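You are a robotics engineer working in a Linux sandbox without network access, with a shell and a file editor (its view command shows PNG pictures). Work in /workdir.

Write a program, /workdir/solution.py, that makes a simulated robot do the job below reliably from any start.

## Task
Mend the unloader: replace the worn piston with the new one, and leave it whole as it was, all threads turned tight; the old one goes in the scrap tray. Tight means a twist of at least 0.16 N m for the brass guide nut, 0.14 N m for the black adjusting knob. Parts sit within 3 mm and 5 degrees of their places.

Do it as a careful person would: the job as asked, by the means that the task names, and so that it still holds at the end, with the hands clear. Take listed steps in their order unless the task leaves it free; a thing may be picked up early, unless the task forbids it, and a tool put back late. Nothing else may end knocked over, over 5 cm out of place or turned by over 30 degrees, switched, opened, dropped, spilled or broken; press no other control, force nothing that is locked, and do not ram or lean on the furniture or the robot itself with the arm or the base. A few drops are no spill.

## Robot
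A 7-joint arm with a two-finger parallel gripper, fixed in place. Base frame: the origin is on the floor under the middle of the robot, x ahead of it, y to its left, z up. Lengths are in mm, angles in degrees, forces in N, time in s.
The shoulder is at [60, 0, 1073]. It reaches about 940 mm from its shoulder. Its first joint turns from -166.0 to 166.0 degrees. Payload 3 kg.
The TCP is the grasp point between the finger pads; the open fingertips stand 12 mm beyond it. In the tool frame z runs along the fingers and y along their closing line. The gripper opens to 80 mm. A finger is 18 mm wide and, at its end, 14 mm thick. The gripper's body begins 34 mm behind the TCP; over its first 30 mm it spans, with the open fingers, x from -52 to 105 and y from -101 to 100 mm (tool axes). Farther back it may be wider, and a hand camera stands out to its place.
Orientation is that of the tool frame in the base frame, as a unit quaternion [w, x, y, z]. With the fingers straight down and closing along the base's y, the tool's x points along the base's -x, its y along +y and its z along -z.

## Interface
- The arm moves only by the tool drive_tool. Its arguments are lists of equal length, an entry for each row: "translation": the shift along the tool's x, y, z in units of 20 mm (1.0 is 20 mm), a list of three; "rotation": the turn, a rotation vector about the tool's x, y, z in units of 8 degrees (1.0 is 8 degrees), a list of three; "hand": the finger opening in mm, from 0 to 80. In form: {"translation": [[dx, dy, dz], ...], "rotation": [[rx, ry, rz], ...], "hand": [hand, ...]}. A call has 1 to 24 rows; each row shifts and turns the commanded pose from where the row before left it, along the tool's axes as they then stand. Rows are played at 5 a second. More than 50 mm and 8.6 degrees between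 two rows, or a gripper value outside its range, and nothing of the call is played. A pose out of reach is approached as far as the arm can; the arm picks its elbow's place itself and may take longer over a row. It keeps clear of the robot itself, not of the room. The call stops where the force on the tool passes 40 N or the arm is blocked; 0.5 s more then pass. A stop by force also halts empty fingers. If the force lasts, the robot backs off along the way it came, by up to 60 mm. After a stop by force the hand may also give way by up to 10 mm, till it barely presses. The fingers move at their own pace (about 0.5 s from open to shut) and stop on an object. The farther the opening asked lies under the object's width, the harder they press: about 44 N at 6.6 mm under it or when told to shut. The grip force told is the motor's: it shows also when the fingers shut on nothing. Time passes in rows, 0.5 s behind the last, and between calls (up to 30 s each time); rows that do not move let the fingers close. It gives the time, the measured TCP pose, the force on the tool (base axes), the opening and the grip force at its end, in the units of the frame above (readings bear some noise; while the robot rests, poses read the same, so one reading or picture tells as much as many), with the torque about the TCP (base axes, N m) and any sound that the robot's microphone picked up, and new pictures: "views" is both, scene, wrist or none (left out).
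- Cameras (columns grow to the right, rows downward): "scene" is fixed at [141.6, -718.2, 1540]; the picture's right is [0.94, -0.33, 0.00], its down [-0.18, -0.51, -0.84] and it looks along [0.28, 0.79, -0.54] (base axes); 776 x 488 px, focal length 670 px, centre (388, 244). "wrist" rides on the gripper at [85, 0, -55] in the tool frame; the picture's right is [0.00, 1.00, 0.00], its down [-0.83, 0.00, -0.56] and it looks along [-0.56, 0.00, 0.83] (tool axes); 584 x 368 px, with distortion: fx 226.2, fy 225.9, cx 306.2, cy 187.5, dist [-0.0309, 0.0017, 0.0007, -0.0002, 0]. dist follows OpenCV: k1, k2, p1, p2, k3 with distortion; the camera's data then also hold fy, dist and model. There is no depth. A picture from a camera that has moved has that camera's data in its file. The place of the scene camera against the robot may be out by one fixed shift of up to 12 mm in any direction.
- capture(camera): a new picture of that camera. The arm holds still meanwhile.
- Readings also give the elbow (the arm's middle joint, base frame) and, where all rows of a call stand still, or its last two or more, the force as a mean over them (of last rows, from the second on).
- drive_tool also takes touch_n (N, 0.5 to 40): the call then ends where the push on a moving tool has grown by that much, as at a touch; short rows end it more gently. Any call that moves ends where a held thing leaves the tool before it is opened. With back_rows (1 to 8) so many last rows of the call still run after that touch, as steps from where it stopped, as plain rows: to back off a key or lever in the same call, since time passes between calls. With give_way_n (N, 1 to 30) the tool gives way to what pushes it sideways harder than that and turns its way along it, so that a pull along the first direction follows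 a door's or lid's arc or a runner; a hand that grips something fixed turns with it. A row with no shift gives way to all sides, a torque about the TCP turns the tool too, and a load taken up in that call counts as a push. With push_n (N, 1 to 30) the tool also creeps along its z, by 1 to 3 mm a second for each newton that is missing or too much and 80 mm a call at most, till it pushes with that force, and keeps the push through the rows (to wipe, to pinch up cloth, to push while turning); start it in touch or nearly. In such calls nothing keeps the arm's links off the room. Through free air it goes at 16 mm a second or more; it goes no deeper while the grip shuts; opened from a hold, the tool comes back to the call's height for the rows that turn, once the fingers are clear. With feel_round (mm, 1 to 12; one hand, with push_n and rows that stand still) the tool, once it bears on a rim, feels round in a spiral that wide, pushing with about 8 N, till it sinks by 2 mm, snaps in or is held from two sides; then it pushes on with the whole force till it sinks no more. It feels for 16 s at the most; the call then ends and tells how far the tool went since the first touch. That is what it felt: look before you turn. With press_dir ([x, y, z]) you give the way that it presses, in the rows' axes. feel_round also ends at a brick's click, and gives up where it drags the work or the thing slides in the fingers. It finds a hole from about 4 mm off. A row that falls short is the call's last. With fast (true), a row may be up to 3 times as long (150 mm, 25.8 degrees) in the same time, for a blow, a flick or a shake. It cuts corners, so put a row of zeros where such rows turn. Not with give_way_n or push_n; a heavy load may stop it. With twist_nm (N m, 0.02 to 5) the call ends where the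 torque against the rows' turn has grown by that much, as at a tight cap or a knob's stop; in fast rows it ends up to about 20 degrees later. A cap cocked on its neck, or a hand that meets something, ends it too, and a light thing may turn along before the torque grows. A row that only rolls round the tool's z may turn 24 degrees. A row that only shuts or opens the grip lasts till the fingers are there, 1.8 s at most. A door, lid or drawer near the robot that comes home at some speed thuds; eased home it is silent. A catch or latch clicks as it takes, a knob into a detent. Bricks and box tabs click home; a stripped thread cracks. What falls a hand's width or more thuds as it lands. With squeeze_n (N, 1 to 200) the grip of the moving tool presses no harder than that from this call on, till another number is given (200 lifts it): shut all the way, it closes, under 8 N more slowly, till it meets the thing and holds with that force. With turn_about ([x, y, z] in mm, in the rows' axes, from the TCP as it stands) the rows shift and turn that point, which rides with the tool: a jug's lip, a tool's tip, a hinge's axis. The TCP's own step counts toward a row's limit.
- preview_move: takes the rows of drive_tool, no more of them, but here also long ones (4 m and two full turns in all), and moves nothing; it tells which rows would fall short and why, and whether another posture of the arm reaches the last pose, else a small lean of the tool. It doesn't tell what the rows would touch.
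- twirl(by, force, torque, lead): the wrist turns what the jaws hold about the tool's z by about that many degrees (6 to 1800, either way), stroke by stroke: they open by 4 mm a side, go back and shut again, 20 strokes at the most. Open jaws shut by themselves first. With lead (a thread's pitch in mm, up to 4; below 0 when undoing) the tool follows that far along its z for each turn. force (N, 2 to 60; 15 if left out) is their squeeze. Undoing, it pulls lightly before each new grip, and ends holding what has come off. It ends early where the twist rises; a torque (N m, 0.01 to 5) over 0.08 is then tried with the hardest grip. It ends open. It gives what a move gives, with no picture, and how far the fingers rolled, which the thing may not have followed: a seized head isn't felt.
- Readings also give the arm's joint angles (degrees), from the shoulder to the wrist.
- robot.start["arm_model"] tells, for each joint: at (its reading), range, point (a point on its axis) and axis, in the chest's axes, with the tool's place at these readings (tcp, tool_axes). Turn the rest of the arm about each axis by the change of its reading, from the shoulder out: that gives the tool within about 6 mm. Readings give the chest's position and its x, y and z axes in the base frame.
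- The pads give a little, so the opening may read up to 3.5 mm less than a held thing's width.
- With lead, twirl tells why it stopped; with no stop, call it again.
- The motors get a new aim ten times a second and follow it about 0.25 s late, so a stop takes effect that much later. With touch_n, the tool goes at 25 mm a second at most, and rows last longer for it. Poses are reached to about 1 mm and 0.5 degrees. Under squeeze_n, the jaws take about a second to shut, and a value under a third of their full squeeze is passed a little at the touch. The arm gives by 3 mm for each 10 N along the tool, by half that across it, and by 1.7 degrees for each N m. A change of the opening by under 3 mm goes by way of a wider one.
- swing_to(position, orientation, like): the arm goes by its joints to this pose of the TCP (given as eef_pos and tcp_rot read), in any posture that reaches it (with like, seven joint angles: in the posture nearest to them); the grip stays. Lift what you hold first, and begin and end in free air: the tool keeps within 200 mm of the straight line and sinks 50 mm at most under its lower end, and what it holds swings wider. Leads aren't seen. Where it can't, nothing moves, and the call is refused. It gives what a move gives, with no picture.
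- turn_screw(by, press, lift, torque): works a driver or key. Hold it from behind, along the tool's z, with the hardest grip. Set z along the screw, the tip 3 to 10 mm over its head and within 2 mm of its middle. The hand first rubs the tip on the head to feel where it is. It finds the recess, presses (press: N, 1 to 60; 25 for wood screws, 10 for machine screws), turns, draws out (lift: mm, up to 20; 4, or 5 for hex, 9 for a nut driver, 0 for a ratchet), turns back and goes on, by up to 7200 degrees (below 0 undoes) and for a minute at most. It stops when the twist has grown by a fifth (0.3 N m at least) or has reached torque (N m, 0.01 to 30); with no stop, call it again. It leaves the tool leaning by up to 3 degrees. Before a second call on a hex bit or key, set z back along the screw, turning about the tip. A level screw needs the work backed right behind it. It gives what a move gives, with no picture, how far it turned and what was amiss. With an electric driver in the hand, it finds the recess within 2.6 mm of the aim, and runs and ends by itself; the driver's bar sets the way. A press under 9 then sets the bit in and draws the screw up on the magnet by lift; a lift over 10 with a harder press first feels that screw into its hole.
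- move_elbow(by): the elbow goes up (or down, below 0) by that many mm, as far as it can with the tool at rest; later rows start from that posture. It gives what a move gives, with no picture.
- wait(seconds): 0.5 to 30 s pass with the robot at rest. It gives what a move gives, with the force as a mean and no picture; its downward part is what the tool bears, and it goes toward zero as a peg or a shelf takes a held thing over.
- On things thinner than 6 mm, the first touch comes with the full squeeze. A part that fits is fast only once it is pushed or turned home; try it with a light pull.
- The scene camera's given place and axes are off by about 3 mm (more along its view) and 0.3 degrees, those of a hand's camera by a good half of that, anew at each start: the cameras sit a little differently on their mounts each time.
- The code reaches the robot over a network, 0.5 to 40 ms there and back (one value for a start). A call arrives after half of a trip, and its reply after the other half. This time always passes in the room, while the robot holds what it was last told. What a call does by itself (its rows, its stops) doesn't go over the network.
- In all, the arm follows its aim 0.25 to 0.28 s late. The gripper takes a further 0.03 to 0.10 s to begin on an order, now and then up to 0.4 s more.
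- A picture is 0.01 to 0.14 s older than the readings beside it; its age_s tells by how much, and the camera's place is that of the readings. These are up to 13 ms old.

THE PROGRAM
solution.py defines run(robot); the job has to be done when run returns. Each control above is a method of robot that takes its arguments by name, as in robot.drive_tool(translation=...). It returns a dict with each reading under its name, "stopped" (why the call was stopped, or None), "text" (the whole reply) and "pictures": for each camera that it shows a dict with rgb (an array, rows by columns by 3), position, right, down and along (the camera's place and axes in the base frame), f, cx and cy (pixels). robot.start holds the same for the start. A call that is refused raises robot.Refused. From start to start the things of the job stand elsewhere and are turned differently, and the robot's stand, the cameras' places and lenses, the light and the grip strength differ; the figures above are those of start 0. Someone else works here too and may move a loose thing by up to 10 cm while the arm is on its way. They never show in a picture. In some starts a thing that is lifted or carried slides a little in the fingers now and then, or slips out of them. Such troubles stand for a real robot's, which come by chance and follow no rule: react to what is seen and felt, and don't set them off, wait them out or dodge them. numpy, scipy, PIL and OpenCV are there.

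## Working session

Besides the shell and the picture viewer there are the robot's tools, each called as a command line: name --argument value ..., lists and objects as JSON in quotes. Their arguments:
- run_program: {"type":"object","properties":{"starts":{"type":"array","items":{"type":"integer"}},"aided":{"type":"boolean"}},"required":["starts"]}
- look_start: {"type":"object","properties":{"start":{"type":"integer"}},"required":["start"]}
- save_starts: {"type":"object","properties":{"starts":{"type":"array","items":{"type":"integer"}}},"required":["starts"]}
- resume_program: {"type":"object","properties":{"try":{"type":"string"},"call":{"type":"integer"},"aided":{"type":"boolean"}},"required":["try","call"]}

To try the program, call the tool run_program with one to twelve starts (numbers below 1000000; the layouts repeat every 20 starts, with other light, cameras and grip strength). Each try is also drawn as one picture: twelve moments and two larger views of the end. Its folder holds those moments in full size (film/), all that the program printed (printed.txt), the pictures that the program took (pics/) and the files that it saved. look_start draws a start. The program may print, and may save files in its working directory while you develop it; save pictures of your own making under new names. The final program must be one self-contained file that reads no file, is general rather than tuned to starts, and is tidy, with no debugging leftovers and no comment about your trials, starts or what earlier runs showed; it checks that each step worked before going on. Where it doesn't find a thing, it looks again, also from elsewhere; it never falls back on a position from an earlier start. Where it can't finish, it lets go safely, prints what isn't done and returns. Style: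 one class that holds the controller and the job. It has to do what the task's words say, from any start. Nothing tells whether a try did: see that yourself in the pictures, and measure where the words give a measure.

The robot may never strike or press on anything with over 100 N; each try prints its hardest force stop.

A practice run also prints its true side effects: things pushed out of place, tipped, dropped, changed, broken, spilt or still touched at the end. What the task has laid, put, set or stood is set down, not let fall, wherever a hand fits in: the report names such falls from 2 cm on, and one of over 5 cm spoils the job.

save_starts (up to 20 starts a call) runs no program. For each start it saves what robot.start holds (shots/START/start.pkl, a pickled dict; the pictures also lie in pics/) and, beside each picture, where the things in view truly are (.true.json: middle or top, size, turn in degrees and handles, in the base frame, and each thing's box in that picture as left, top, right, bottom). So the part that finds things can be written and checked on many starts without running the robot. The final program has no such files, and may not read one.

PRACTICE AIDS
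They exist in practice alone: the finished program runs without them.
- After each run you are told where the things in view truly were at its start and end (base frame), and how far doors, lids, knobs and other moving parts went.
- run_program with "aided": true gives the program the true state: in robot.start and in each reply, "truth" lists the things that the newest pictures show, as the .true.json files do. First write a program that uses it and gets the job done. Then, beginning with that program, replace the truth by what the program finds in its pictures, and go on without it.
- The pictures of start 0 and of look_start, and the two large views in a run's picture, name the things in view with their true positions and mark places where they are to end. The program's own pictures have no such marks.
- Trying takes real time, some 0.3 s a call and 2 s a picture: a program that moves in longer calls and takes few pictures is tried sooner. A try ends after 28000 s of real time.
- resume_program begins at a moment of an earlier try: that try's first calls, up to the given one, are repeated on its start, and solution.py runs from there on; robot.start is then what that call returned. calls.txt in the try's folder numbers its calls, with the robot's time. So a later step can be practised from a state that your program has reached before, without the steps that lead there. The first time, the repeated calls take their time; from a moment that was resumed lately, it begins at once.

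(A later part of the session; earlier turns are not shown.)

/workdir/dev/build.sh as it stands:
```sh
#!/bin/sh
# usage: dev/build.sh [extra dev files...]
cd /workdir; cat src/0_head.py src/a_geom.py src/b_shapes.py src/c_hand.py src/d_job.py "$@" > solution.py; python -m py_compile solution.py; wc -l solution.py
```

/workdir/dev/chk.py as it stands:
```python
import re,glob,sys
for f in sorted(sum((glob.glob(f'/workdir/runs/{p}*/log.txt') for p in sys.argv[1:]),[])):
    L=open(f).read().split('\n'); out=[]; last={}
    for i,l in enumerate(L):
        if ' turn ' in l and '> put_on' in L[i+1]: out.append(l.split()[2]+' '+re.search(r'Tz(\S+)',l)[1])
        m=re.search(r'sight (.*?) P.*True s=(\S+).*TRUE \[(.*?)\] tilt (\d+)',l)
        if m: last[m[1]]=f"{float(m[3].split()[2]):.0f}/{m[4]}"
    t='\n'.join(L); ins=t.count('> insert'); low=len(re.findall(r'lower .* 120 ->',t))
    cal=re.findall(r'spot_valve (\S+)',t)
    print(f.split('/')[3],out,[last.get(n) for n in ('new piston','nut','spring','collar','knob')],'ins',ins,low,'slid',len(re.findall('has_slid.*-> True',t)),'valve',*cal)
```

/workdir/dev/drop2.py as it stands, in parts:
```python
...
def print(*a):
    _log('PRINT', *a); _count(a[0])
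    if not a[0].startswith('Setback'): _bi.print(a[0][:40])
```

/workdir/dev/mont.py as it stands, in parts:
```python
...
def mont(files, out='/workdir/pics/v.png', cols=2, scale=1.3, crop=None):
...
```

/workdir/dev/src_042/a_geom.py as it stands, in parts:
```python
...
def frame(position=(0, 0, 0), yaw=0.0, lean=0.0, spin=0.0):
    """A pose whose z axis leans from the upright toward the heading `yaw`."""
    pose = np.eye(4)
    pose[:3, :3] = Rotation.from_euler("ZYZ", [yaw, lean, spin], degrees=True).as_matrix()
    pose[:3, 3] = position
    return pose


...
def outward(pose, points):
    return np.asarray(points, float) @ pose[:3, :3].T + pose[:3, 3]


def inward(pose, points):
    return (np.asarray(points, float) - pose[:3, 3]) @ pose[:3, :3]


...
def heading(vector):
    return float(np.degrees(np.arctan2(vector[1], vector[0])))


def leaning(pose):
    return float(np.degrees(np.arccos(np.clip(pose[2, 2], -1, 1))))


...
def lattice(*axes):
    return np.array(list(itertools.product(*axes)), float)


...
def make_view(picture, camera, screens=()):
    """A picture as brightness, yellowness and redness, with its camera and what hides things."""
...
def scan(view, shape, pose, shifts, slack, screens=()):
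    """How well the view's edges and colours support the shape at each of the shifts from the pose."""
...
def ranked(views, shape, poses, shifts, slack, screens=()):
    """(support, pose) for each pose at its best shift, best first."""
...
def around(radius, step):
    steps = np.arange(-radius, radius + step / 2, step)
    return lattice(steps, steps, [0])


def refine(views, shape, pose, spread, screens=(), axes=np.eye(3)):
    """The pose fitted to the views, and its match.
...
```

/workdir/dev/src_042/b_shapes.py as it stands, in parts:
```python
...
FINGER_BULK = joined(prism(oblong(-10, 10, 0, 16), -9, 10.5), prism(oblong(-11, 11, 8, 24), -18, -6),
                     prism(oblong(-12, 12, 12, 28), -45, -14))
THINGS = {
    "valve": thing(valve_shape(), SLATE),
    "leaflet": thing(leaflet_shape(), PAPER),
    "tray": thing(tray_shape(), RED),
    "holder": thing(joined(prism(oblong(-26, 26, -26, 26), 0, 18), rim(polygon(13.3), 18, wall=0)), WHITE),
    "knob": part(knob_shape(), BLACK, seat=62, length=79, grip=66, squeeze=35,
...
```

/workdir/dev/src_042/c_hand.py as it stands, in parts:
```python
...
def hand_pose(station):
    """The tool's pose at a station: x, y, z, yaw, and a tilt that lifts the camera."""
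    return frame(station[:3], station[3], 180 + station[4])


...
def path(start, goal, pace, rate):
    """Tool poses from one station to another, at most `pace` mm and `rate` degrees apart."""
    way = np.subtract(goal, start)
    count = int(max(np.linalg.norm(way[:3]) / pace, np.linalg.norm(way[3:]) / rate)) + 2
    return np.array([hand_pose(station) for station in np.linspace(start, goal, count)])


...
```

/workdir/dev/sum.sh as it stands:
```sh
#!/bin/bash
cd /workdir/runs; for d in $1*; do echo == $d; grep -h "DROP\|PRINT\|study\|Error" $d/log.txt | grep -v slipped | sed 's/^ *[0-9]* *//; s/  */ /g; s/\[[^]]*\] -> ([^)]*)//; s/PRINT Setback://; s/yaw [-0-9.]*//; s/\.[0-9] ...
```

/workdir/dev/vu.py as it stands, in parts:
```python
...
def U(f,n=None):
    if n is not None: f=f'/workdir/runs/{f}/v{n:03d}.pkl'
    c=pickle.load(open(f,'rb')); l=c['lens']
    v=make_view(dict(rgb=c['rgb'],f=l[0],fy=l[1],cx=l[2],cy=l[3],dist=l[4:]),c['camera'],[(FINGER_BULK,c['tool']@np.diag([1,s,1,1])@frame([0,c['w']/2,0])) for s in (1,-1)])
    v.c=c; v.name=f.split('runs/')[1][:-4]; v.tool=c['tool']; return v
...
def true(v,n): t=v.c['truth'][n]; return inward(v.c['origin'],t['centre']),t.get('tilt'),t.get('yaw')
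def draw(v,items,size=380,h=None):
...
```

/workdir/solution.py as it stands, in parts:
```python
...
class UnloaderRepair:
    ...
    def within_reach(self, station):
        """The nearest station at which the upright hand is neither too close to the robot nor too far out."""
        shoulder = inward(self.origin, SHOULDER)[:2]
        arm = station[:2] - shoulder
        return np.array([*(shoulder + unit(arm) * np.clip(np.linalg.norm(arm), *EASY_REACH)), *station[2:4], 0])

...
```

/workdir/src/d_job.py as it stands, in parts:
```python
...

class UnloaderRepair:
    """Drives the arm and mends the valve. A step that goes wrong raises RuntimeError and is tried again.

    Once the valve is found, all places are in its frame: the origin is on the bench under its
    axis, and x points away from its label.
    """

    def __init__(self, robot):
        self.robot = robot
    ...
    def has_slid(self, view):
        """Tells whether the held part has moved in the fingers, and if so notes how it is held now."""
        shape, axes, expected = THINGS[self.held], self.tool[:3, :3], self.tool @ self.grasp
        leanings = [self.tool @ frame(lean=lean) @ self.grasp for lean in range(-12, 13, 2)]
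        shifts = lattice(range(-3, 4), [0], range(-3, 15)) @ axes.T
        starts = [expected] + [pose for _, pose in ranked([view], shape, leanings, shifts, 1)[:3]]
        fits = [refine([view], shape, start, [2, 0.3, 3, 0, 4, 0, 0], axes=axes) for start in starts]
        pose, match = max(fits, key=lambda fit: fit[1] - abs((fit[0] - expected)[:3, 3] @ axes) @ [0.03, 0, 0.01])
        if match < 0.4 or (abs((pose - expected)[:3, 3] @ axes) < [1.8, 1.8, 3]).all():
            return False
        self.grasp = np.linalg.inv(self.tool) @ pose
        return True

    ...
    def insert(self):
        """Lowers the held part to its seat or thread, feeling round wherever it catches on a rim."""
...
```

```bash
cd /workdir; dev/sum.sh 043; for d in runs/043*; do echo == $d; n=$(grep -n "DROP moved" $d/log.txt | cut -d: -f1); tail -n +$n $d/log.txt | grep "DROP\|plan_\|preview" | sed 's/  */ /g' | awk '/preview_move/{n++; next} {if(n) print "   ("n" previews)"; n=0; print}' | cut -c1-150; done; python dev/chk.py 043
```

```text
== 043_start701
study spring  s=0.20 [-167 -416 9] lean 100 hd 73 TRUE [-167 -416 11] tilt 90 
DROP moved nut [-216 -249 0. ] from shoulder 268
study nut  s=0.33 [-217 -249 11] lean 1 hd -180 TRUE [-0 0 78] tilt 0 
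PRINT The unloader is mended.
== 043_start705
DROP moved collar [-217 -168 0. ] from shoulder 274
study collar  s=0.49 [-219 -168 5] lean 1 hd 99 TRUE [-219 -167 4] tilt 0 
PRINT The unloader is mended.
== 043_start708
DROP moved nut [-216 -322 0. ] from shoulder 225
study nut  s=0.32 [-216 -323. 11] lean 1 hd 60 TRUE [-215 -322 11] tilt 0 
PRINT The unloader is mended.
== 043_start728
DROP moved spring [-213 -215 0. ] from shoulder 219
study spring  s=0.36 [-214 -215 13] lean 1 hd 1 TRUE [-214 -214 14] tilt 0 
 the collar is no longer where it was
study collar  s=0.45 [-124 -230 4] lean 2 hd 140 TRUE [-124 -229 5] tilt 0 
PRINT The unloader is mended.
== 043_start748
DROP moved nut [-214 -294 0. ] from shoulder 220
study nut  s=0.33 [-214 -294 10] lean 0 hd 120 TRUE [-214 -294 11. ] tilt 0 
PRINT The unloader is mended.
== 043_start768
DROP moved collar [-199 -215 0. ] from shoulder 233
study collar  s=0.42 [-200. -216 5] lean 1 hd 22 TRUE [-199 -216 5] tilt 0 
PRINT The unloader is mended.
== runs/043_start701
 560 DROP moved nut [-216.5 -249.8 0. ] from shoulder 268
 563 plan_grasp new piston -> ([ 20.3 -190. 78. 0. 0. ],74,12,20.0) 
 658 plan_grasp nut -> ([-217.1 -249.4 29.1 0.2 0. ],29,30,20.0) 
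 785 plan_grasp spring -> ([-119.3 -102.8 17. 45. 0. ],17,22,20.0) 
 833 plan_grasp collar -> ([-120.1 -159.9 15. 0. 0. ],15,25,20.0) 
 878 plan_grasp knob -> ([-119.7 -0.9 66. -0.3 0. ],66,51,20.0) 
== runs/043_start705
 398 DROP moved collar [-217.9 -168.8 0. ] from shoulder 274
 401 plan_grasp new piston -> ([ 20. -190.2 78. 0. 0. ],74,12,20.0) 
 445 plan_grasp nut -> ([-120.6 -320.2 29. 0.2 0. ],29,30,20.0) 
 558 plan_grasp spring -> ([-119.6 -240.2 17. 0. 0. ],17,22,20.0) 
 662 plan_grasp collar -> ([-219.2 -168.4 14.8 0. 0. ],15,25,20.0) 
 722 plan_grasp knob -> ([-120.2 0.2 66. 0.8 0. ],66,51,20.0) 
== runs/043_start708
 426 DROP moved nut [-216.8 -322.8 0. ] from shoulder 225
 429 plan_grasp new piston -> ([ 20.4 -189.9 78. 0. 0. ],74,12,20.0) 
   (5 previews)
 546 plan_grasp nut -> ([-216.1 -323. 29.4 -0.2 10. ],29,30,20.0) 
 570 plan_set_down -> ([-120. -340. 0.],[-120.3 -340. 30.1 0. 10. ]) 
 616 plan_grasp nut -> ([-119.7 -339.7 29. -0.3 0. ],29,30,20.0) 
 732 plan_grasp spring -> ([-119.2 -239.7 17. 0. 0. ],17,22,20.0) 
 781 plan_grasp collar -> ([-120.1 -160.2 15. 0. 0. ],15,25,20.0) 
 826 plan_grasp knob -> ([-119.9 0.2 66. -0.3 0. ],66,51,20.0) 
== runs/043_start728
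 400 DROP moved spring [-213.6 -215.2 0. ] from shoulder 219
 403 plan_grasp new piston -> ([ 19.9 -190.1 78. 0. 0. ],74,12,20.0) 
 448 plan_grasp nut -> ([-120.6 -319.8 29. 0.5 0. ],29,30,20.0) 
   (83 previews)
 610 plan_grasp spring -> ([-214.3 -215.4 16.5 0. 20. ],17,22,20.0) 
 631 plan_set_down -> ([-120. -240. 0.],[-120.3 -240. 16.8 0. 20. ]) 
 661 plan_grasp spring -> ([-121.4 -241.2 17. 0. 0. ],17,22,20.0) 
 720 plan_grasp collar -> ([-120.5 -160.6 15. 0. 0. ],15,25,20.0) 
 749 plan_grasp collar -> ([-120.7 -162.5 15. 0. 0. ],15,25,20.0) 
 810 plan_grasp collar -> ([-124.4 -230.4 14.4 0. 0. ],15,25,20.0) 
 858 plan_grasp knob -> ([-121.2 -0.8 66. -0.3 0. ],66,51,20.0) 
== runs/043_start748
 418 DROP moved nut [-214.7 -294.7 0. ] from shoulder 220
 422 plan_grasp new piston -> ([ 20. -190.1 78. 0. 0. ],74,12,20.0) 
   (23 previews)
 528 plan_grasp nut -> ([-214.8 -294.8 28.3 0.2 20. ],29,30,20.0) 
 551 plan_set_down -> ([-120. -320. 0.],[-119.5 -320. 28.8 0. 20. ]) 
 580 plan_grasp nut -> ([-119.7 -319.6 29. -0.3 0. ],29,30,20.0) 
 701 plan_grasp spring -> ([-121.2 -238.8 17. 0. 0. ],17,22,20.0) 
 750 plan_grasp collar -> ([-120. -159.7 15. 0. 0. ],15,25,20.0) 
 794 plan_grasp knob -> ([-120.9 0.5 66. 0.7 0. ],66,51,20.0) 
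== runs/043_start768
 404 DROP moved collar [-199.3 -215.7 0. ] from shoulder 233
 407 plan_grasp new piston -> ([ 20.1 -189.7 78. 0. 0. ],74,12,20.0) 
 451 plan_grasp nut -> ([-120.3 -320.6 29. 0.1 0. ],29,30,20.0) 
 562 plan_grasp spring -> ([-119.9 -240.3 17. 0. 0. ],17,22,20.0) 
   (21 previews)
 660 plan_grasp collar -> ([-200. -216.3 15.1 0. 10. ],15,25,20.0) 
 681 plan_set_down -> ([-120. -160. 0.],[-120.3 -160. 14.8 0. 10. ]) 
 721 plan_grasp collar -> ([-119.6 -159.7 15. 0. 0. ],15,25,20.0) 
 764 plan_grasp knob -> ([-119.5 -0.6 66. 1. 0. ],66,51,20.0) 
043_start701 ['nut 0.52', 'knob 0.88'] ['169/0', '78/0', '103/180', '123/0', '101/0'] ins 5 5 slid 0 valve 0.49 0.49
043_start705 ['nut 0.49', 'knob 0.85'] ['86/0', '78/0', '103/0', '123/0', '101/0'] ins 5 5 slid 0 valve 0.50 0.51
043_start708 ['nut 0.61', 'knob 0.98'] ['86/0', '78/0', '103/0', '123/0', '101/0'] ins 5 5 slid 0 valve 0.45 0.52
043_start728 ['nut 0.48', 'knob 0.99'] ['86/0', '78/0', '103/0', '123/0', '101/0'] ins 6 5 slid 0 valve 0.45 0.50
043_start748 ['nut 0.51', 'knob 1.02'] ['86/0', '78/0', '103/0', '123/0', '101/0'] ins 5 6 slid 0 valve 0.49 0.51
043_start768 ['nut 0.57', 'knob 0.97'] ['86/0', '78/0', '103/0', '123/0', '101/0'] ins 5 5 slid 0 valve 0.50 0.51
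```

```bash
cd /workdir
dev/build.sh; awk 'length>120' solution.py | wc -l; python -m pyflakes solution.py 2>/dev/null; grep -n "truth\|open(\|pickle" solution.py; cp solution.py dev/solution_044.py
```

```text
1242 solution.py
0
```

run_program --starts '[800,801,802,803,804,805,806,807,808,809,810,811]'

```text
start 800: the program ran to its end; ended at 740 s after 393 calls; force stops 0; side effects: none; picture: runs/044_start800/film.png
truly, at the start (base frame, mm): new piston middle [610.0, 10.0, 772.0], turned -90.0 degrees; black adjusting knob middle [590.0, 200.0, 823.0], turned -90.0 degrees; scrap top [486.0, 376.0, 726.0], turned -83.0 degrees; black spray gun middle [653.0, -137.0, 738.0], turned -80.0 degrees; black filter housing middle [820.0, -84.0, 766.0], turned -90.0 degrees; unloader leaflet middle [808.0, 248.0, 855.0], turned -92.0 degrees; brass hose nipple middle [420.0, -262.0, 739.0], turned -50.0 degrees; brass hose union middle [560.0, -294.0, 737.0], turned -110.0 degrees
truly, at the end (base frame, mm): black adjusting knob middle [590.0, 200.0, 823.0], turned -90.0 degrees; worn piston middle [486.0, 378.0, 772.0], turned -90.0 degrees; scrap top [486.0, 376.0, 726.0], turned -83.0 degrees; scrap tray middle [486.0, 376.0, 737.0], turned -83.0 degrees; unloader leaflet middle [808.0, 248.0, 855.0], turned -92.0 degrees
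The unloader is mended.

start 801: the program ran to its end; ended at 924 s after 527 calls; force stops 0; side effects: none; picture: runs/044_start801/film.png
truly, at the start (base frame, mm): new piston middle [560.0, 10.0, 772.0], turned -90.0 degrees; black adjusting knob middle [540.0, 200.0, 823.0], turned -90.0 degrees; scrap top [447.0, 409.0, 726.0], turned -87.0 degrees; brass hose union middle [510.0, -294.0, 737.0], turned -110.0 degrees; brass hose nipple middle [370.0, -262.0, 739.0], turned -50.0 degrees; black spray gun middle [603.0, -137.0, 738.0], turned -80.0 degrees
truly, at the end (base frame, mm): black adjusting knob middle [540.0, 200.0, 823.0], turned -89.0 degrees; worn piston middle [446.0, 411.0, 772.0], turned -90.0 degrees; scrap top [447.0, 409.0, 726.0], turned -87.0 degrees; scrap tray middle [447.0, 409.0, 737.0], turned -87.0 degrees; unloader leaflet middle [744.0, 294.0, 855.0], turned -87.0 degrees
Setback: the new piston slipped out of the fingers
Setback: the spring does not go in
Setback: the collar slipped out of the fingers
The unloader is mended.

start 802: the program ran to its end; ended at 824 s after 431 calls; force stops 0; side effects: none; picture: runs/044_start802/film.png
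truly, at the start (base frame, mm): new piston middle [610.0, 60.0, 772.0], turned -90.0 degrees; black adjusting knob middle [590.0, 250.0, 823.0], turned -90.0 degrees; scrap top [507.0, 454.0, 726.0], turned -105.0 degrees
truly, at the end (base frame, mm): black adjusting knob middle [590.0, 250.0, 823.0], turned -90.0 degrees; worn piston middle [509.0, 454.0, 772.0], turned -90.0 degrees; scrap top [507.0, 453.0, 726.0], turned -105.0 degrees; scrap tray middle [507.0, 453.0, 737.0], turned -105.0 degrees; unloader leaflet middle [792.0, 325.0, 855.0], turned -86.0 degrees
Setback: the nut is no longer where it was
The unloader is mended.

start 803: the program ran to its end; ended at 721 s after 389 calls; force stops 0; side effects: none; picture: runs/044_start803/film.png
truly, at the start (base frame, mm): new piston middle [610.0, 160.0, 772.0], turned -90.0 degrees; black adjusting knob middle [590.0, 350.0, 823.0], turned -90.0 degrees; scrap top [500.0, 554.0, 726.0], turned -124.0 degrees; brass hose nipple middle [420.0, -112.0, 739.0], turned -50.0 degrees; black spray gun middle [653.0, 13.0, 738.0], turned -80.0 degrees; brass hose union middle [560.0, -144.0, 737.0], turned -110.0 degrees; black filter housing middle [820.0, 67.0, 766.0], turned -90.0 degrees
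truly, at the end (base frame, mm): black adjusting knob middle [590.0, 350.0, 823.0], turned -90.0 degrees; worn piston middle [502.0, 554.0, 772.0], turned -90.0 degrees; scrap top [500.0, 554.0, 726.0], turned -124.0 degrees; scrap tray middle [500.0, 554.0, 737.0], turned -124.0 degrees; unloader leaflet middle [789.0, 434.0, 855.0], turned -93.0 degrees
The unloader is mended.

start 804: the program ran to its end; ended at 726 s after 390 calls; force stops 0; side effects: none; picture: runs/044_start804/film.png
truly, at the start (base frame, mm): new piston middle [610.0, 210.0, 772.0], turned -90.0 degrees; black adjusting knob middle [590.0, 400.0, 823.0], turned -90.0 degrees; scrap top [530.0, 580.0, 726.0], turned -76.0 degrees; brass hose nipple middle [420.0, -62.0, 739.0], turned -50.0 degrees; brass hose union middle [560.0, -94.0, 737.0], turned -110.0 degrees; black spray gun middle [653.0, 63.0, 738.0], turned -80.0 degrees; black filter housing middle [820.0, 116.0, 766.0], turned -90.0 degrees
truly, at the end (base frame, mm): black adjusting knob middle [590.0, 400.0, 823.0], turned -91.0 degrees; worn piston middle [531.0, 582.0, 772.0], turned -90.0 degrees; scrap top [530.0, 580.0, 726.0], turned -76.0 degrees; scrap tray middle [530.0, 580.0, 737.0], turned -76.0 degrees; unloader leaflet middle [800.0, 478.0, 855.0], turned -91.0 degrees
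The unloader is mended.

start 805: the program ran to its end; ended at 789 s after 430 calls; force stops 0; side effects: none; picture: runs/044_start805/film.png
truly, at the start (base frame, mm): new piston middle [560.0, 60.0, 772.0], turned -90.0 degrees; black adjusting knob middle [540.0, 250.0, 823.0], turned -90.0 degrees; scrap top [520.0, 447.0, 726.0], turned -109.0 degrees; black spray gun middle [603.0, -87.0, 738.0], turned -80.0 degrees; brass hose union middle [510.0, -244.0, 737.0], turned -110.0 degrees; black filter housing middle [770.0, -34.0, 766.0], turned -90.0 degrees; brass hose nipple middle [370.0, -212.0, 739.0], turned -50.0 degrees
truly, at the end (base frame, mm): black adjusting knob middle [540.0, 250.0, 823.0], turned -92.0 degrees; worn piston middle [523.0, 447.0, 772.0], turned -90.0 degrees; scrap top [520.0, 447.0, 726.0], turned -109.0 degrees; scrap tray middle [520.0, 447.0, 737.0], turned -109.0 degrees; unloader leaflet middle [747.0, 358.0, 855.0], turned -91.0 degrees
Setback: the spring is no longer where it was
The unloader is mended.

start 806: the program ran to its end; ended at 791 s after 426 calls; force stops 0; side effects: none; picture: runs/044_start806/film.png
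truly, at the start (base frame, mm): new piston middle [710.0, 160.0, 772.0], turned -90.0 degrees; black adjusting knob middle [690.0, 350.0, 823.0], turned -90.0 degrees; scrap top [679.0, 539.0, 726.0], turned -77.0 degrees; brass hose nipple middle [520.0, -112.0, 739.0], turned -50.0 degrees; brass hose union middle [660.0, -144.0, 737.0], turned -110.0 degrees
truly, at the end (base frame, mm): black adjusting knob middle [690.0, 350.0, 823.0], turned -90.0 degrees; worn piston middle [660.0, 536.0, 772.0], turned -90.0 degrees; scrap top [679.0, 539.0, 726.0], turned -77.0 degrees; scrap tray middle [679.0, 539.0, 737.0], turned -77.0 degrees; unloader leaflet middle [894.0, 435.0, 855.0], turned -87.0 degrees
truly, parts that move: drive isolator turns from 0 (shut) to 90 (open) degrees: 0 at the start, 0 to 0 on the way, 0 at the end
Setback: the spring is no longer where it was
The unloader is mended.

start 807: the program ran to its end; ended at 740 s after 398 calls; force stops 0; side effects: none; picture: runs/044_start807/film.png
truly, at the start (base frame, mm): new piston middle [710.0, 60.0, 772.0], turned -90.0 degrees; black adjusting knob middle [690.0, 250.0, 823.0], turned -90.0 degrees; scrap top [594.0, 445.0, 726.0], turned -82.0 degrees; brass hose nipple middle [520.0, -212.0, 739.0], turned -50.0 degrees; black spray gun middle [753.0, -87.0, 738.0], turned -80.0 degrees; brass hose union middle [660.0, -244.0, 737.0], turned -110.0 degrees
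truly, at the end (base frame, mm): black adjusting knob middle [690.0, 250.0, 823.0], turned -92.0 degrees; worn piston middle [594.0, 446.0, 772.0], turned -90.0 degrees; scrap top [594.0, 445.0, 726.0], turned -82.0 degrees; scrap tray middle [594.0, 445.0, 737.0], turned -82.0 degrees; unloader leaflet middle [900.0, 306.0, 855.0], turned -93.0 degrees
The unloader is mended.

start 808: the program ran to its end; ended at 749 s after 406 calls; force stops 0; side effects: none; picture: runs/044_start808/film.png
truly, at the start (base frame, mm): new piston middle [510.0, 60.0, 772.0], turned -90.0 degrees; black adjusting knob middle [490.0, 250.0, 823.0], turned -90.0 degrees; scrap top [449.0, 442.0, 726.0], turned -108.0 degrees; scrap tray middle [449.0, 442.0, 737.0], turned -108.0 degrees; unloader leaflet middle [687.0, 356.0, 855.0], turned -88.0 degrees
truly, at the end (base frame, mm): black adjusting knob middle [490.0, 250.0, 823.0], turned -90.0 degrees; worn piston middle [450.0, 441.0, 772.0], turned -90.0 degrees; scrap top [449.0, 442.0, 726.0], turned -108.0 degrees; scrap tray middle [449.0, 442.0, 737.0], turned -108.0 degrees; unloader leaflet middle [687.0, 356.0, 855.0], turned -88.0 degrees
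The unloader is mended.

start 809: the program ran to its end; ended at 725 s after 389 calls; force stops 0; side effects: none; picture: runs/044_start809/film.png
truly, at the start (base frame, mm): new piston middle [660.0, 60.0, 772.0], turned -90.0 degrees; black adjusting knob middle [640.0, 250.0, 823.0], turned -90.0 degrees; scrap top [588.0, 418.0, 726.0], turned -86.0 degrees; brass hose nipple middle [470.0, -212.0, 739.0], turned -50.0 degrees; black spray gun middle [703.0, -87.0, 738.0], turned -80.0 degrees; brass hose union middle [610.0, -244.0, 737.0], turned -110.0 degrees
truly, at the end (base frame, mm): black adjusting knob middle [640.0, 250.0, 823.0], turned -90.0 degrees; worn piston middle [589.0, 420.0, 772.0], turned -90.0 degrees; scrap top [588.0, 418.0, 726.0], turned -86.0 degrees; scrap tray middle [588.0, 418.0, 737.0], turned -86.0 degrees; unloader leaflet middle [863.0, 309.0, 855.0], turned -93.0 degrees
The unloader is mended.

start 810: the program ran to its end; ended at 720 s after 390 calls; force stops 0; side effects: none; picture: runs/044_start810/film.png
truly, at the start (base frame, mm): new piston middle [660.0, 60.0, 772.0], turned -90.0 degrees; black adjusting knob middle [640.0, 250.0, 823.0], turned -90.0 degrees; scrap top [624.0, 421.0, 726.0], turned -69.0 degrees; brass hose nipple middle [470.0, -212.0, 739.0], turned -50.0 degrees; brass hose union middle [610.0, -244.0, 737.0], turned -110.0 degrees; black spray gun middle [703.0, -87.0, 738.0], turned -80.0 degrees
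truly, at the end (base frame, mm): black adjusting knob middle [640.0, 250.0, 823.0], turned -90.0 degrees; worn piston middle [625.0, 422.0, 772.0], turned -90.0 degrees; scrap top [624.0, 421.0, 726.0], turned -69.0 degrees; scrap tray middle [624.0, 421.0, 737.0], turned -69.0 degrees; unloader leaflet middle [837.0, 351.0, 855.0], turned -89.0 degrees
The unloader is mended.

start 811: the program ran to its end; ended at 779 s after 421 calls; force stops 0; side effects: none; picture: runs/044_start811/film.png
truly, at the start (base frame, mm): new piston middle [610.0, 110.0, 772.0], turned -90.0 degrees; black adjusting knob middle [590.0, 300.0, 823.0], turned -90.0 degrees; scrap top [494.0, 495.0, 726.0], turned -116.0 degrees; scrap tray middle [494.0, 495.0, 737.0], turned -116.0 degrees
truly, at the end (base frame, mm): black adjusting knob middle [590.0, 300.0, 823.0], turned -92.0 degrees; worn piston middle [495.0, 496.0, 772.0], turned -90.0 degrees; scrap top [494.0, 495.0, 726.0], turned -116.0 degrees; scrap tray middle [494.0, 495.0, 737.0], turned -116.0 degrees; unloader leaflet middle [792.0, 368.0, 855.0], turned -84.0 degrees
Setback: the collar is no longer where it was
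The unloader is mended.
```

View /workdir/runs/044_start801/film.png

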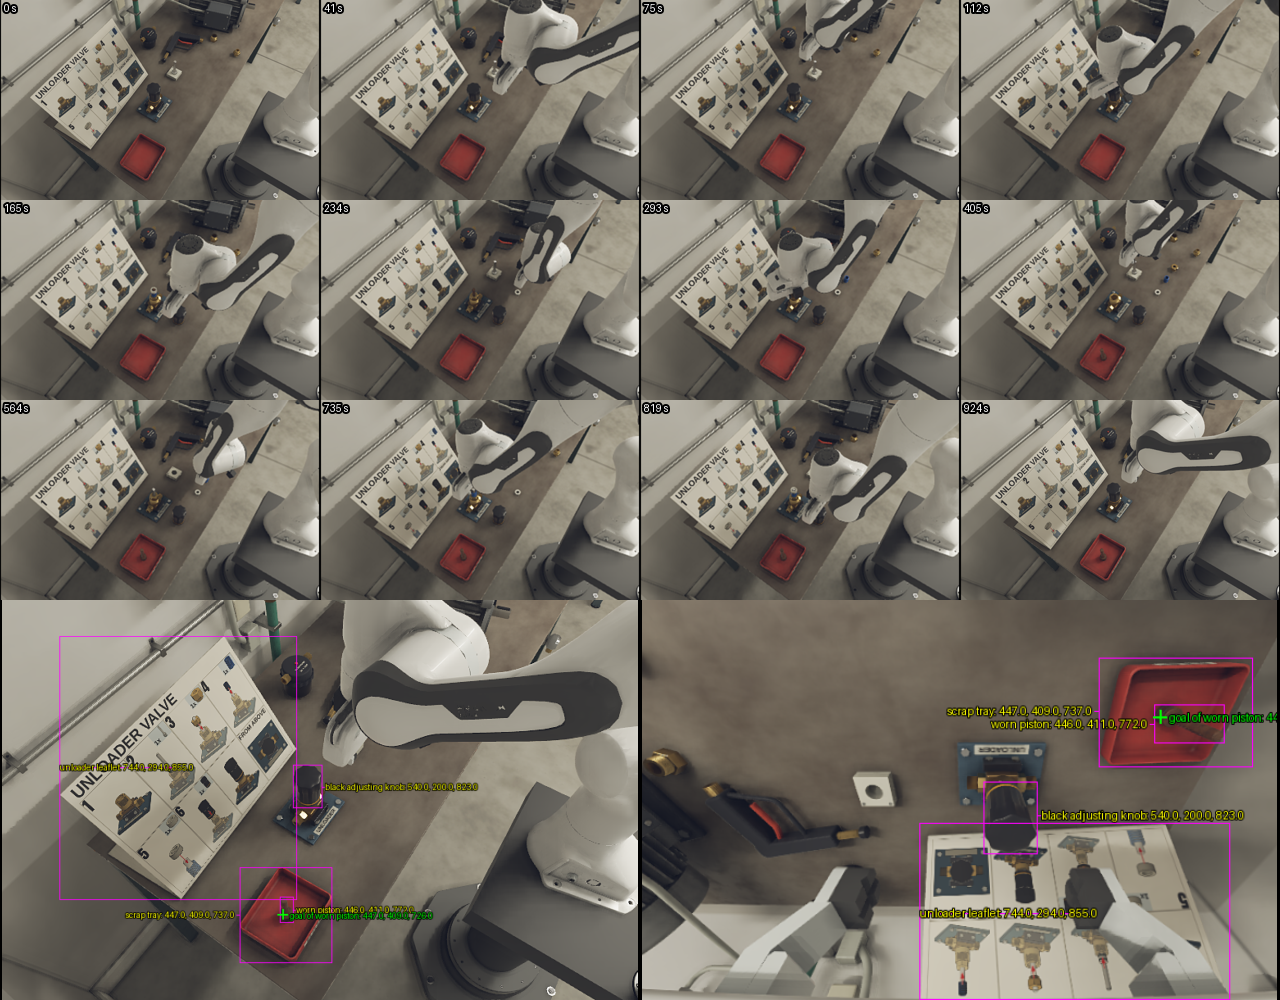

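```bash
cd /workdir; ls runs/044_start801/pics | grep png | tr '\n' ' '; cat dev/mont.py; cat runs/044_start801/printed.txt; tail -n +290 runs/044_start801/calls.txt | head -150 | awk '{printf "%s:%s ", $1,$2}'
```

```text
000_scene.png 000_wrist.png 007_wrist.png 010_wrist.png 012_wrist.png 015_wrist.png 018_wrist.png 021_wrist.png 023_wrist.png 026_wrist.png 028_wrist.png 031_wrist.png 033_wrist.png 036_wrist.png 039_wrist.png 041_wrist.png 090_wrist.png 104_wrist.png 107_wrist.png 117_wrist.png 127_wrist.png 130_wrist.png 140_wrist.png 150_wrist.png 152_wrist.png 196_wrist.png 206_wrist.png 212_wrist.png 222_wrist.png 231_wrist.png 233_wrist.png 238_wrist.png 242_wrist.png 251_wrist.png 258_wrist.png 261_wrist.png 266_wrist.png 276_wrist.png 278_wrist.png 285_wrist.png 288_wrist.png 293_wrist.png 344_wrist.png 346_wrist.png 353_wrist.png 356_wrist.png 361_wrist.png 428_wrist.png 432_wrist.png 441_wrist.png 448_wrist.png 451_wrist.png 456_wrist.png 466_wrist.png 468_wrist.png 475_wrist.png 478_wrist.png 487_wrist.png 495_wrist.png 498_wrist.png 503_wrist.png 511_wrist.png 513_wrist.png 520_wrist.png 523_wrist.png 528_wrist.png 577_wrist.png 579_wrist.png import sys, pickle, numpy as np, cv2, glob, os
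def mont(files, out='/workdir/pics/v.png', cols=2, scale=1.3, crop=None):
    ims=[]
    for f in files:
        im = pickle.load(open(f,'rb'))['rgb'][:,:,::-1].copy() if f.endswith('pkl') else cv2.imread(f)
        if crop: im=im[crop[1]:crop[3],crop[0]:crop[2]]
        sc=scale if crop else scale*584/im.shape[1]
        im=cv2.resize(im,None,fx=sc,fy=sc,interpolation=cv2.INTER_CUBIC)
        cv2.putText(im,os.path.basename(f)[:-4],(5,18),0,0.6,(0,255,0),1); ims.append(im)
    h=max(i.shape[0] for i in ims); w=max(i.shape[1] for i in ims)
    M=np.zeros((h*((len(ims)+cols-1)//cols),w*cols,3),np.uint8)
    for k,i in enumerate(ims): M[k//cols*h:k//cols*h+i.shape[0],k%cols*w:k%cols*w+i.shape[1]]=i
    cv2.imwrite(out,M)
if __name__=='__main__':
    d=glob.glob('/workdir/runs/%03d_*'%int(sys.argv[1]))[0]
    kw=eval('dict(%s)'%sys.argv[3]) if len(sys.argv)>3 else {}
    mont([f'{d}/{n}.pkl' for n in sys.argv[2].split(',')],**kw)
Setback: the new piston slipped out of the fingers
Setback: the spring does not go in
Setback: the collar slipped out of the fingers
The unloader is mended.
290:542.1 291:543.2 292:544.3 293:545.5 294:546.6 295:547.7 296:548.8 297:549.8 298:551.2 299:552.9 300:553.9 301:554.6 302:556.8 303:557.5 304:557.7 305:558.6 306:559.5 307:564.4 308:565.5 309:566.2 310:568.4 311:570.3 312:571.1 313:572.7 314:576.6 315:580.5 316:584.8 317:585.5 318:586.6 319:590.7 320:594.8 321:595.9 322:596.8 323:598.1 324:599.1 325:600.5 326:601.4 327:602.8 328:603.7 329:605.1 330:606.1 331:607.4 332:608.3 333:609.8 334:610.7 335:612.0 336:612.9 337:614.6 338:615.5 339:616.9 340:617.8 341:619.1 342:620.1 343:621.7 344:622.6 345:624.0 346:624.9 347:626.4 348:627.3 349:628.8 350:629.7 351:631.5 352:632.4 353:633.8 354:634.7 355:636.0 356:636.9 357:638.4 358:639.3 359:640.6 360:641.6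 361:643.0 362:644.1 363:645.5 364:646.4 365:648.0 366:648.9 367:650.4 368:651.3 369:652.8 370:653.7 371:655.2 372:656.1 373:657.6 374:658.5 375:660.0 376:660.9 377:662.2 378:662.4 379:665.3 380:669.6 381:670.4 382:670.6 383:672.0 384:672.9 385:673.6 386:677.5 387:681.0 388:683.7 389:684.6 390:685.5 391:687.3 392:688.2 393:689.1 394:689.8 395:690.0 396:690.9 397:692.4 398:697.3 399:698.4 400:699.1 401:701.1 402:703.1 403:703.8 404:705.4 405:709.3 406:713.2 407:717.5 408:718.3 409:719.3 410:723.4 411:727.5 412:731.4 413:732.3 414:733.6 415:734.5 416:735.5 417:736.2 418:738.4 419:739.1 420:739.2 421:740.1 422:741.6 423:744.8 424:747.7 425:748.8 426:749.5 427:750.9 428:752.8 429:753.5 430:755.4 431:759.3 432:761.5 433:765.0 434:766.0 435:767.1 436:768.0 437:769.1 438:769.8 439:770.0 
```

```bash
cd /workdir; python - <<'E'
import sys; sys.path.insert(0,'dev')
from mont import mont
mont([f'runs/044_start801/pics/{n}_wrist.png' for n in (353,356,361,428,432,441,451,456,466,511,513,577)],cols=4,scale=1.3,crop=(190,40,430,280))
E
```

```text
(no output)
```

View /workdir/pics/v.png

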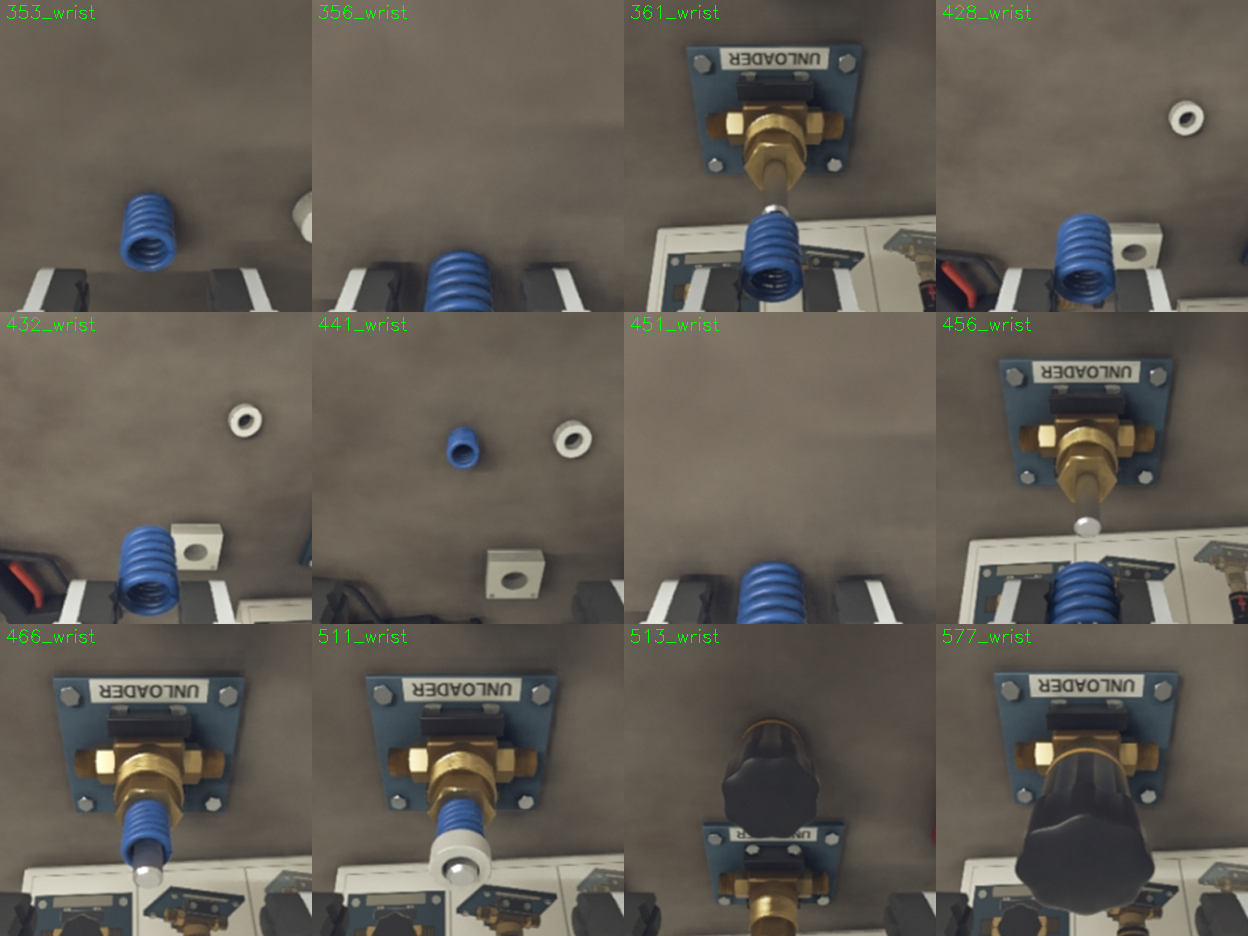

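```bash
cd /workdir; cat dev/vu.py; cat runs/044_start801/pics/361_wrist.json; grep -l has_slid dev/t*.py
```

```text
import sys,glob,os,pickle,time; sys.path.insert(0,'/workdir/dev')
from ortho import tile
for f in ('a_geom','b_shapes','c_hand','d_job'): exec(compile(open(f'/workdir/src/{f}.py').read(),f'/workdir/src/{f}.py','exec'))
np.set_printoptions(suppress=True,precision=2,linewidth=180)
def U(f,n=None):
    if n is not None: f=f'/workdir/runs/{f}/v{n:03d}.pkl'
    c=pickle.load(open(f,'rb')); l=c['lens']
    v=make_view(dict(rgb=c['rgb'],f=l[0],fy=l[1],cx=l[2],cy=l[3],dist=l[4:]),c['camera'],[(FINGER_BULK,c['tool']@np.diag([1,s,1,1])@frame([0,c['w']/2,0])) for s in (1,-1)])
    v.c=c; v.name=f.split('runs/')[1][:-4]; v.tool=c['tool']; return v
def oth(v,name): return [(THINGS[n],p) for n,p in v.c['places'].items() if n not in (name,v.c['held'])]
def true(v,n): t=v.c['truth'][n]; return inward(v.c['origin'],t['centre']),t.get('tilt'),t.get('yaw')
def draw(v,items,size=380,h=None):
    px=[outline(v,*it)[1:] for it in items]; n=np.concatenate([p[1] for p in px]); px=np.concatenate([p[0] for p in px])
    if not len(px): return np.zeros((size,size,3),np.uint8)
    c=(px.min(0)+px.max(0))/2; h=h or (px.max(0)-px.min(0)).max()/2+14; s=size/2/h
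    M=np.array([[s,0,size/2-s*c[0]],[0,s,size/2-s*c[1]]])
    im=cv2.warpAffine(v.c['rgb'][:,:,::-1],M,(size,size),flags=cv2.INTER_CUBIC); im=(255*(im/255.)**.6).astype(np.uint8)
    sh,cl=nearest_edges(v,px,n,1)
    for p,g in zip(px@M[:,:2].T+M[:,2],cl*np.exp(-.5*sh**2)): cv2.circle(im,tuple(np.round(p*4).astype(int)),5,(0,int(255*g),int(255*(1-g))),-1,cv2.LINE_AA,2)
    cv2.putText(im,v.name,(4,14),0,.45,(0,255,255),1)
    return im
def whole(v,s=1.25):
    im=cv2.resize((255*(v.c['rgb'][:,:,::-1]/255.)**.7).astype(np.uint8),None,fx=s,fy=s,interpolation=cv2.INTER_CUBIC); cv2.putText(im,v.name,(4,14),0,.45,(0,255,255),1); return im
def lookouts(run):
    """(view, earlier) pairs at the lookouts after the survey"""
    first={}; out=[]
    for f in sorted(glob.glob(f'/workdir/runs/{run}/v*.pkl')):
        c=pickle.load(open(f,'rb')); s=station_of(c['tool'])
        for i,l in enumerate(LOOKOUTS):
            if 'valve' in c['places'] and np.linalg.norm(s-l)<12:
                if i not in first: first[i]=f
                elif 'holder' in c['places']: out.append((f,first[i],i))
    return out
import re
def episodes(pat,word):
    """(run, name, look numbers) for each log line with the word"""
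    for f in sorted(glob.glob(f'/workdir/runs/{pat}/log.txt')):
        name=None; L=[]; seen=set(); run=f.split('/')[3]
        for l in open(f):
            m=re.search(r'> (?:take_off|put_on) (.*) call',l); name=m[1] if m else name
            m=re.search(r' look (\d+)',l); L+= [int(m[1])] if m else []
            if name and f' {word} ' in l:
                c=pickle.load(open(f'/workdir/runs/{run}/v{L[-1]:03d}.pkl','rb'))
                if name not in c['truth']: continue
                key=(name,tuple(np.round(c['tool'][:2,3]/25+.13)),tuple(np.round(np.array(c['truth'][name]['centre'])/5)))
                if key not in seen: seen.add(key); yield run,name,L[-4:]
{"position": [455.0, 198.7, 954.5], "right": [0.0039, 1.0, 0.0009], "down": [0.8267, -0.0037, 0.5627], "along": [0.5627, -0.0016, -0.8267], "f": 226.2, "cx": 306.2, "cy": 187.5, "fy": 225.9, "dist": [-0.0309, 0.0017, 0.0007, -0.0002, 0], "model": "radial", "age_s": 0.031}dev/t26.py
```

```bash
cd /workdir; cat > dev/t27.py <<'E'
"""has_slid: old against wider range"""
from vu import *
import json, multiprocessing as mp
src=open('/workdir/src/d_job.py').read()
ns=dict(globals()); exec(src.replace('range(-3, 15)','range(-3, 23)'),ns); New=ns['UnloaderRepair']
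def go(cls,v,held,grasp,tool):
    j=cls.__new__(cls); j.origin=np.eye(4); q=Rotation.from_matrix(tool[:3,:3]).as_quat()
    j.reply=dict(eef_pos=tool[:3,3],tcp_rot=[q[3],*q[:3]]); j.held=held; j.grasp=grasp.copy()
    r=j.has_slid(v); return r,(j.grasp-grasp)[:3,3].round(1),round(leaning(j.grasp),1)
def one(f):
    c=pickle.load(open(f,'rb'))
    if not c['held']: return
    v=U(f); a=go(UnloaderRepair,v,c['held'],c['grasp'],c['tool']); b=go(New,v,c['held'],c['grasp'],c['tool'])
    t=inward(c['tool'],true(v,c['held'])[0])-outward(c['grasp'],THINGS[c['held']].middle) if c['held'] in c['truth'] else None
    return v.name,c['held'],a,b,t
if __name__=='__main__':
    c=pickle.load(open('/workdir/runs/043_start701/v020.pkl','rb')); mount=np.linalg.inv(c['tool'])@c['camera']
    for n in (361,428,432,456):
        p=json.load(open(f'/workdir/runs/044_start801/pics/{n}_wrist.json')); p['rgb']=cv2.imread(f'/workdir/runs/044_start801/pics/{n}_wrist.png')[:,:,::-1]
        tool=hand_pose([0,0,0,0,0]); v=make_view(p,tool@mount,[(FINGER_BULK,tool@np.diag([1,s,1,1])@frame([0,10.5,0])) for s in (1,-1)])
        g=np.linalg.inv(hand_pose([0,0,17,0,0])); print(n,go(UnloaderRepair,v,'spring',g,tool),go(New,v,'spring',g,tool))
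    F=sorted(glob.glob('/workdir/runs/03[49]_*/v*.pkl')+glob.glob('/workdir/runs/04[123]_*/v*.pkl'))
    with mp.Pool(2) as P: R=[r for r in P.map(one,F,20) if r]
    print(len(R))
    for r in R:
        if r[2][0] or r[3][0]: print(*r)
E
cd dev; time python t27.py
```

```text
361 (False, array([0., 0., 0.]), 180.0) (False, array([0., 0., 0.]), 180.0)
428 (False, array([0., 0., 0.]), 180.0) (False, array([0., 0., 0.]), 180.0)
432 (False, array([0., 0., 0.]), 180.0) (False, array([0., 0., 0.]), 180.0)
456 (False, array([0., 0., 0.]), 180.0) (False, array([0., 0., 0.]), 180.0)
375
034_start414/v015 knob (True, array([ 0.4, -0.1, -3.7]), 178.6) (True, array([ 0.4, -0.1, -3.7]), 178.6) [ 1.39 -0.05 -3.16]
034_start420/v024 nut (True, array([ 0.3, -0.1, -3.5]), 179.5) (True, array([ 0.3, -0.1, -3.5]), 179.5) [ 1.14 -0.52 -4.48]
034_start422/v015 knob (True, array([-0.4, -0. , -3.2]), 178.6) (True, array([-0.4, -0. , -3.2]), 178.6) [-0.43 -0.04 -2.68]
042_start360/v066 new piston (True, array([-2.1,  0. ,  0.5]), 137.8) (True, array([-2.1,  0. ,  0.5]), 137.8) [-3.22  0.4   1.7 ]
042_start372/v040 spring (True, array([-2.2,  0. ,  2.1]), 137.5) (True, array([-2.2,  0. ,  2.1]), 137.5) [-0.72 -0.31 -1.92]
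real	0m38.217s
user	1m8.799s
sys	0m2.656s
```

```bash
cd /workdir/dev; cat > t28.py <<'E'
from vu import *
import json
c=pickle.load(open('/workdir/runs/043_start701/v020.pkl','rb')); mount=np.linalg.inv(c['tool'])@c['camera']
ims=[]
for n in (361,428,432,456):
    p=json.load(open(f'/workdir/runs/044_start801/pics/{n}_wrist.json')); p['rgb']=cv2.imread(f'/workdir/runs/044_start801/pics/{n}_wrist.png')[:,:,::-1]
    tool=hand_pose([0,0,0,0,0]); v=make_view(p,tool@mount,[(FINGER_BULK,tool@np.diag([1,s,1,1])@frame([0,10.5,0])) for s in (1,-1)]); v.c=p; v.name=str(n)
    g=np.linalg.inv(hand_pose([0,0,17,0,0])); sh=THINGS['spring']; axes=tool[:3,:3]
    L=[tool@frame(lean=l)@g for l in range(-60,61,4)]
    R=ranked([v],sh,L,lattice(range(-12,13),[0],range(-6,30))@axes.T,1)
    for s,q in R[:4]:
        f,m=refine([v],sh,q,[2,.3,3,0,4,0,0],axes=axes)
        print(n,round(s,2),round(m,2),inward(tool,outward(f,sh.middle))-outward(g,sh.middle),round(leaning(f),1),round(heading(f[:,2])))
    f,m=refine([v],sh,tool@g,[2,.3,3,0,4,0,0],axes=axes); print('   expected',round(m,2),inward(tool,outward(f,sh.middle))-outward(g,sh.middle), scan(v,sh,f,around(0,1),1))
    ims.append(draw(v,[(sh,R[0][1])],h=50))
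cv2.imwrite('/workdir/pics/v.png',np.hstack(ims))
E
python t28.py
```

```text
361 0.29 0.48 [-11.47   0.06  28.35] 36.6 180
361 0.29 0.47 [-10.93  -0.02  28.42] 31.5 180
361 0.28 0.43 [-7.4  -0.01 26.84] 26.7 180
361 0.27 0.38 [-1.6  -0.01 24.18] 5.0 180
   expected 0.18 [ 0.04 -0.02 -0.05] [0.04]
428 0.31 0.48 [-10.89  -0.01  26.47] 36.0 180
428 0.3 0.53 [-10.68  -0.02  27.36] 31.5 180
428 0.3 0.46 [-5.52  0.02 24.64] 29.0 180
428 0.3 0.5 [-6.11 -0.03 25.77] 23.2 180
   expected 0.17 [-0.38  0.   -0.19] [0.05]
432 0.31 0.46 [-10.87  -0.01  26.52] 36.1 180
432 0.3 0.49 [-9.73 -0.01 26.51] 31.8 180
432 0.29 0.44 [ 9.85  0.01 14.78] 20.3 180
432 0.29 0.48 [-5.58  0.   24.77] 29.2 180
   expected 0.22 [-0.38 -0.   -0.06] [0.05]
456 0.43 0.57 [-9.84  0.01 -3.33] 27.9 0
456 0.35 0.49 [-10.27  -0.01  -2.53] 31.6 0
456 0.34 0.39 [ 2.39 -0.03 19.1 ] 39.9 0
456 0.33 0.48 [-10.26   0.02  -1.61] 36.3 0
   expected 0.46 [ 0.52 -0.01  0.27] [0.25]
```

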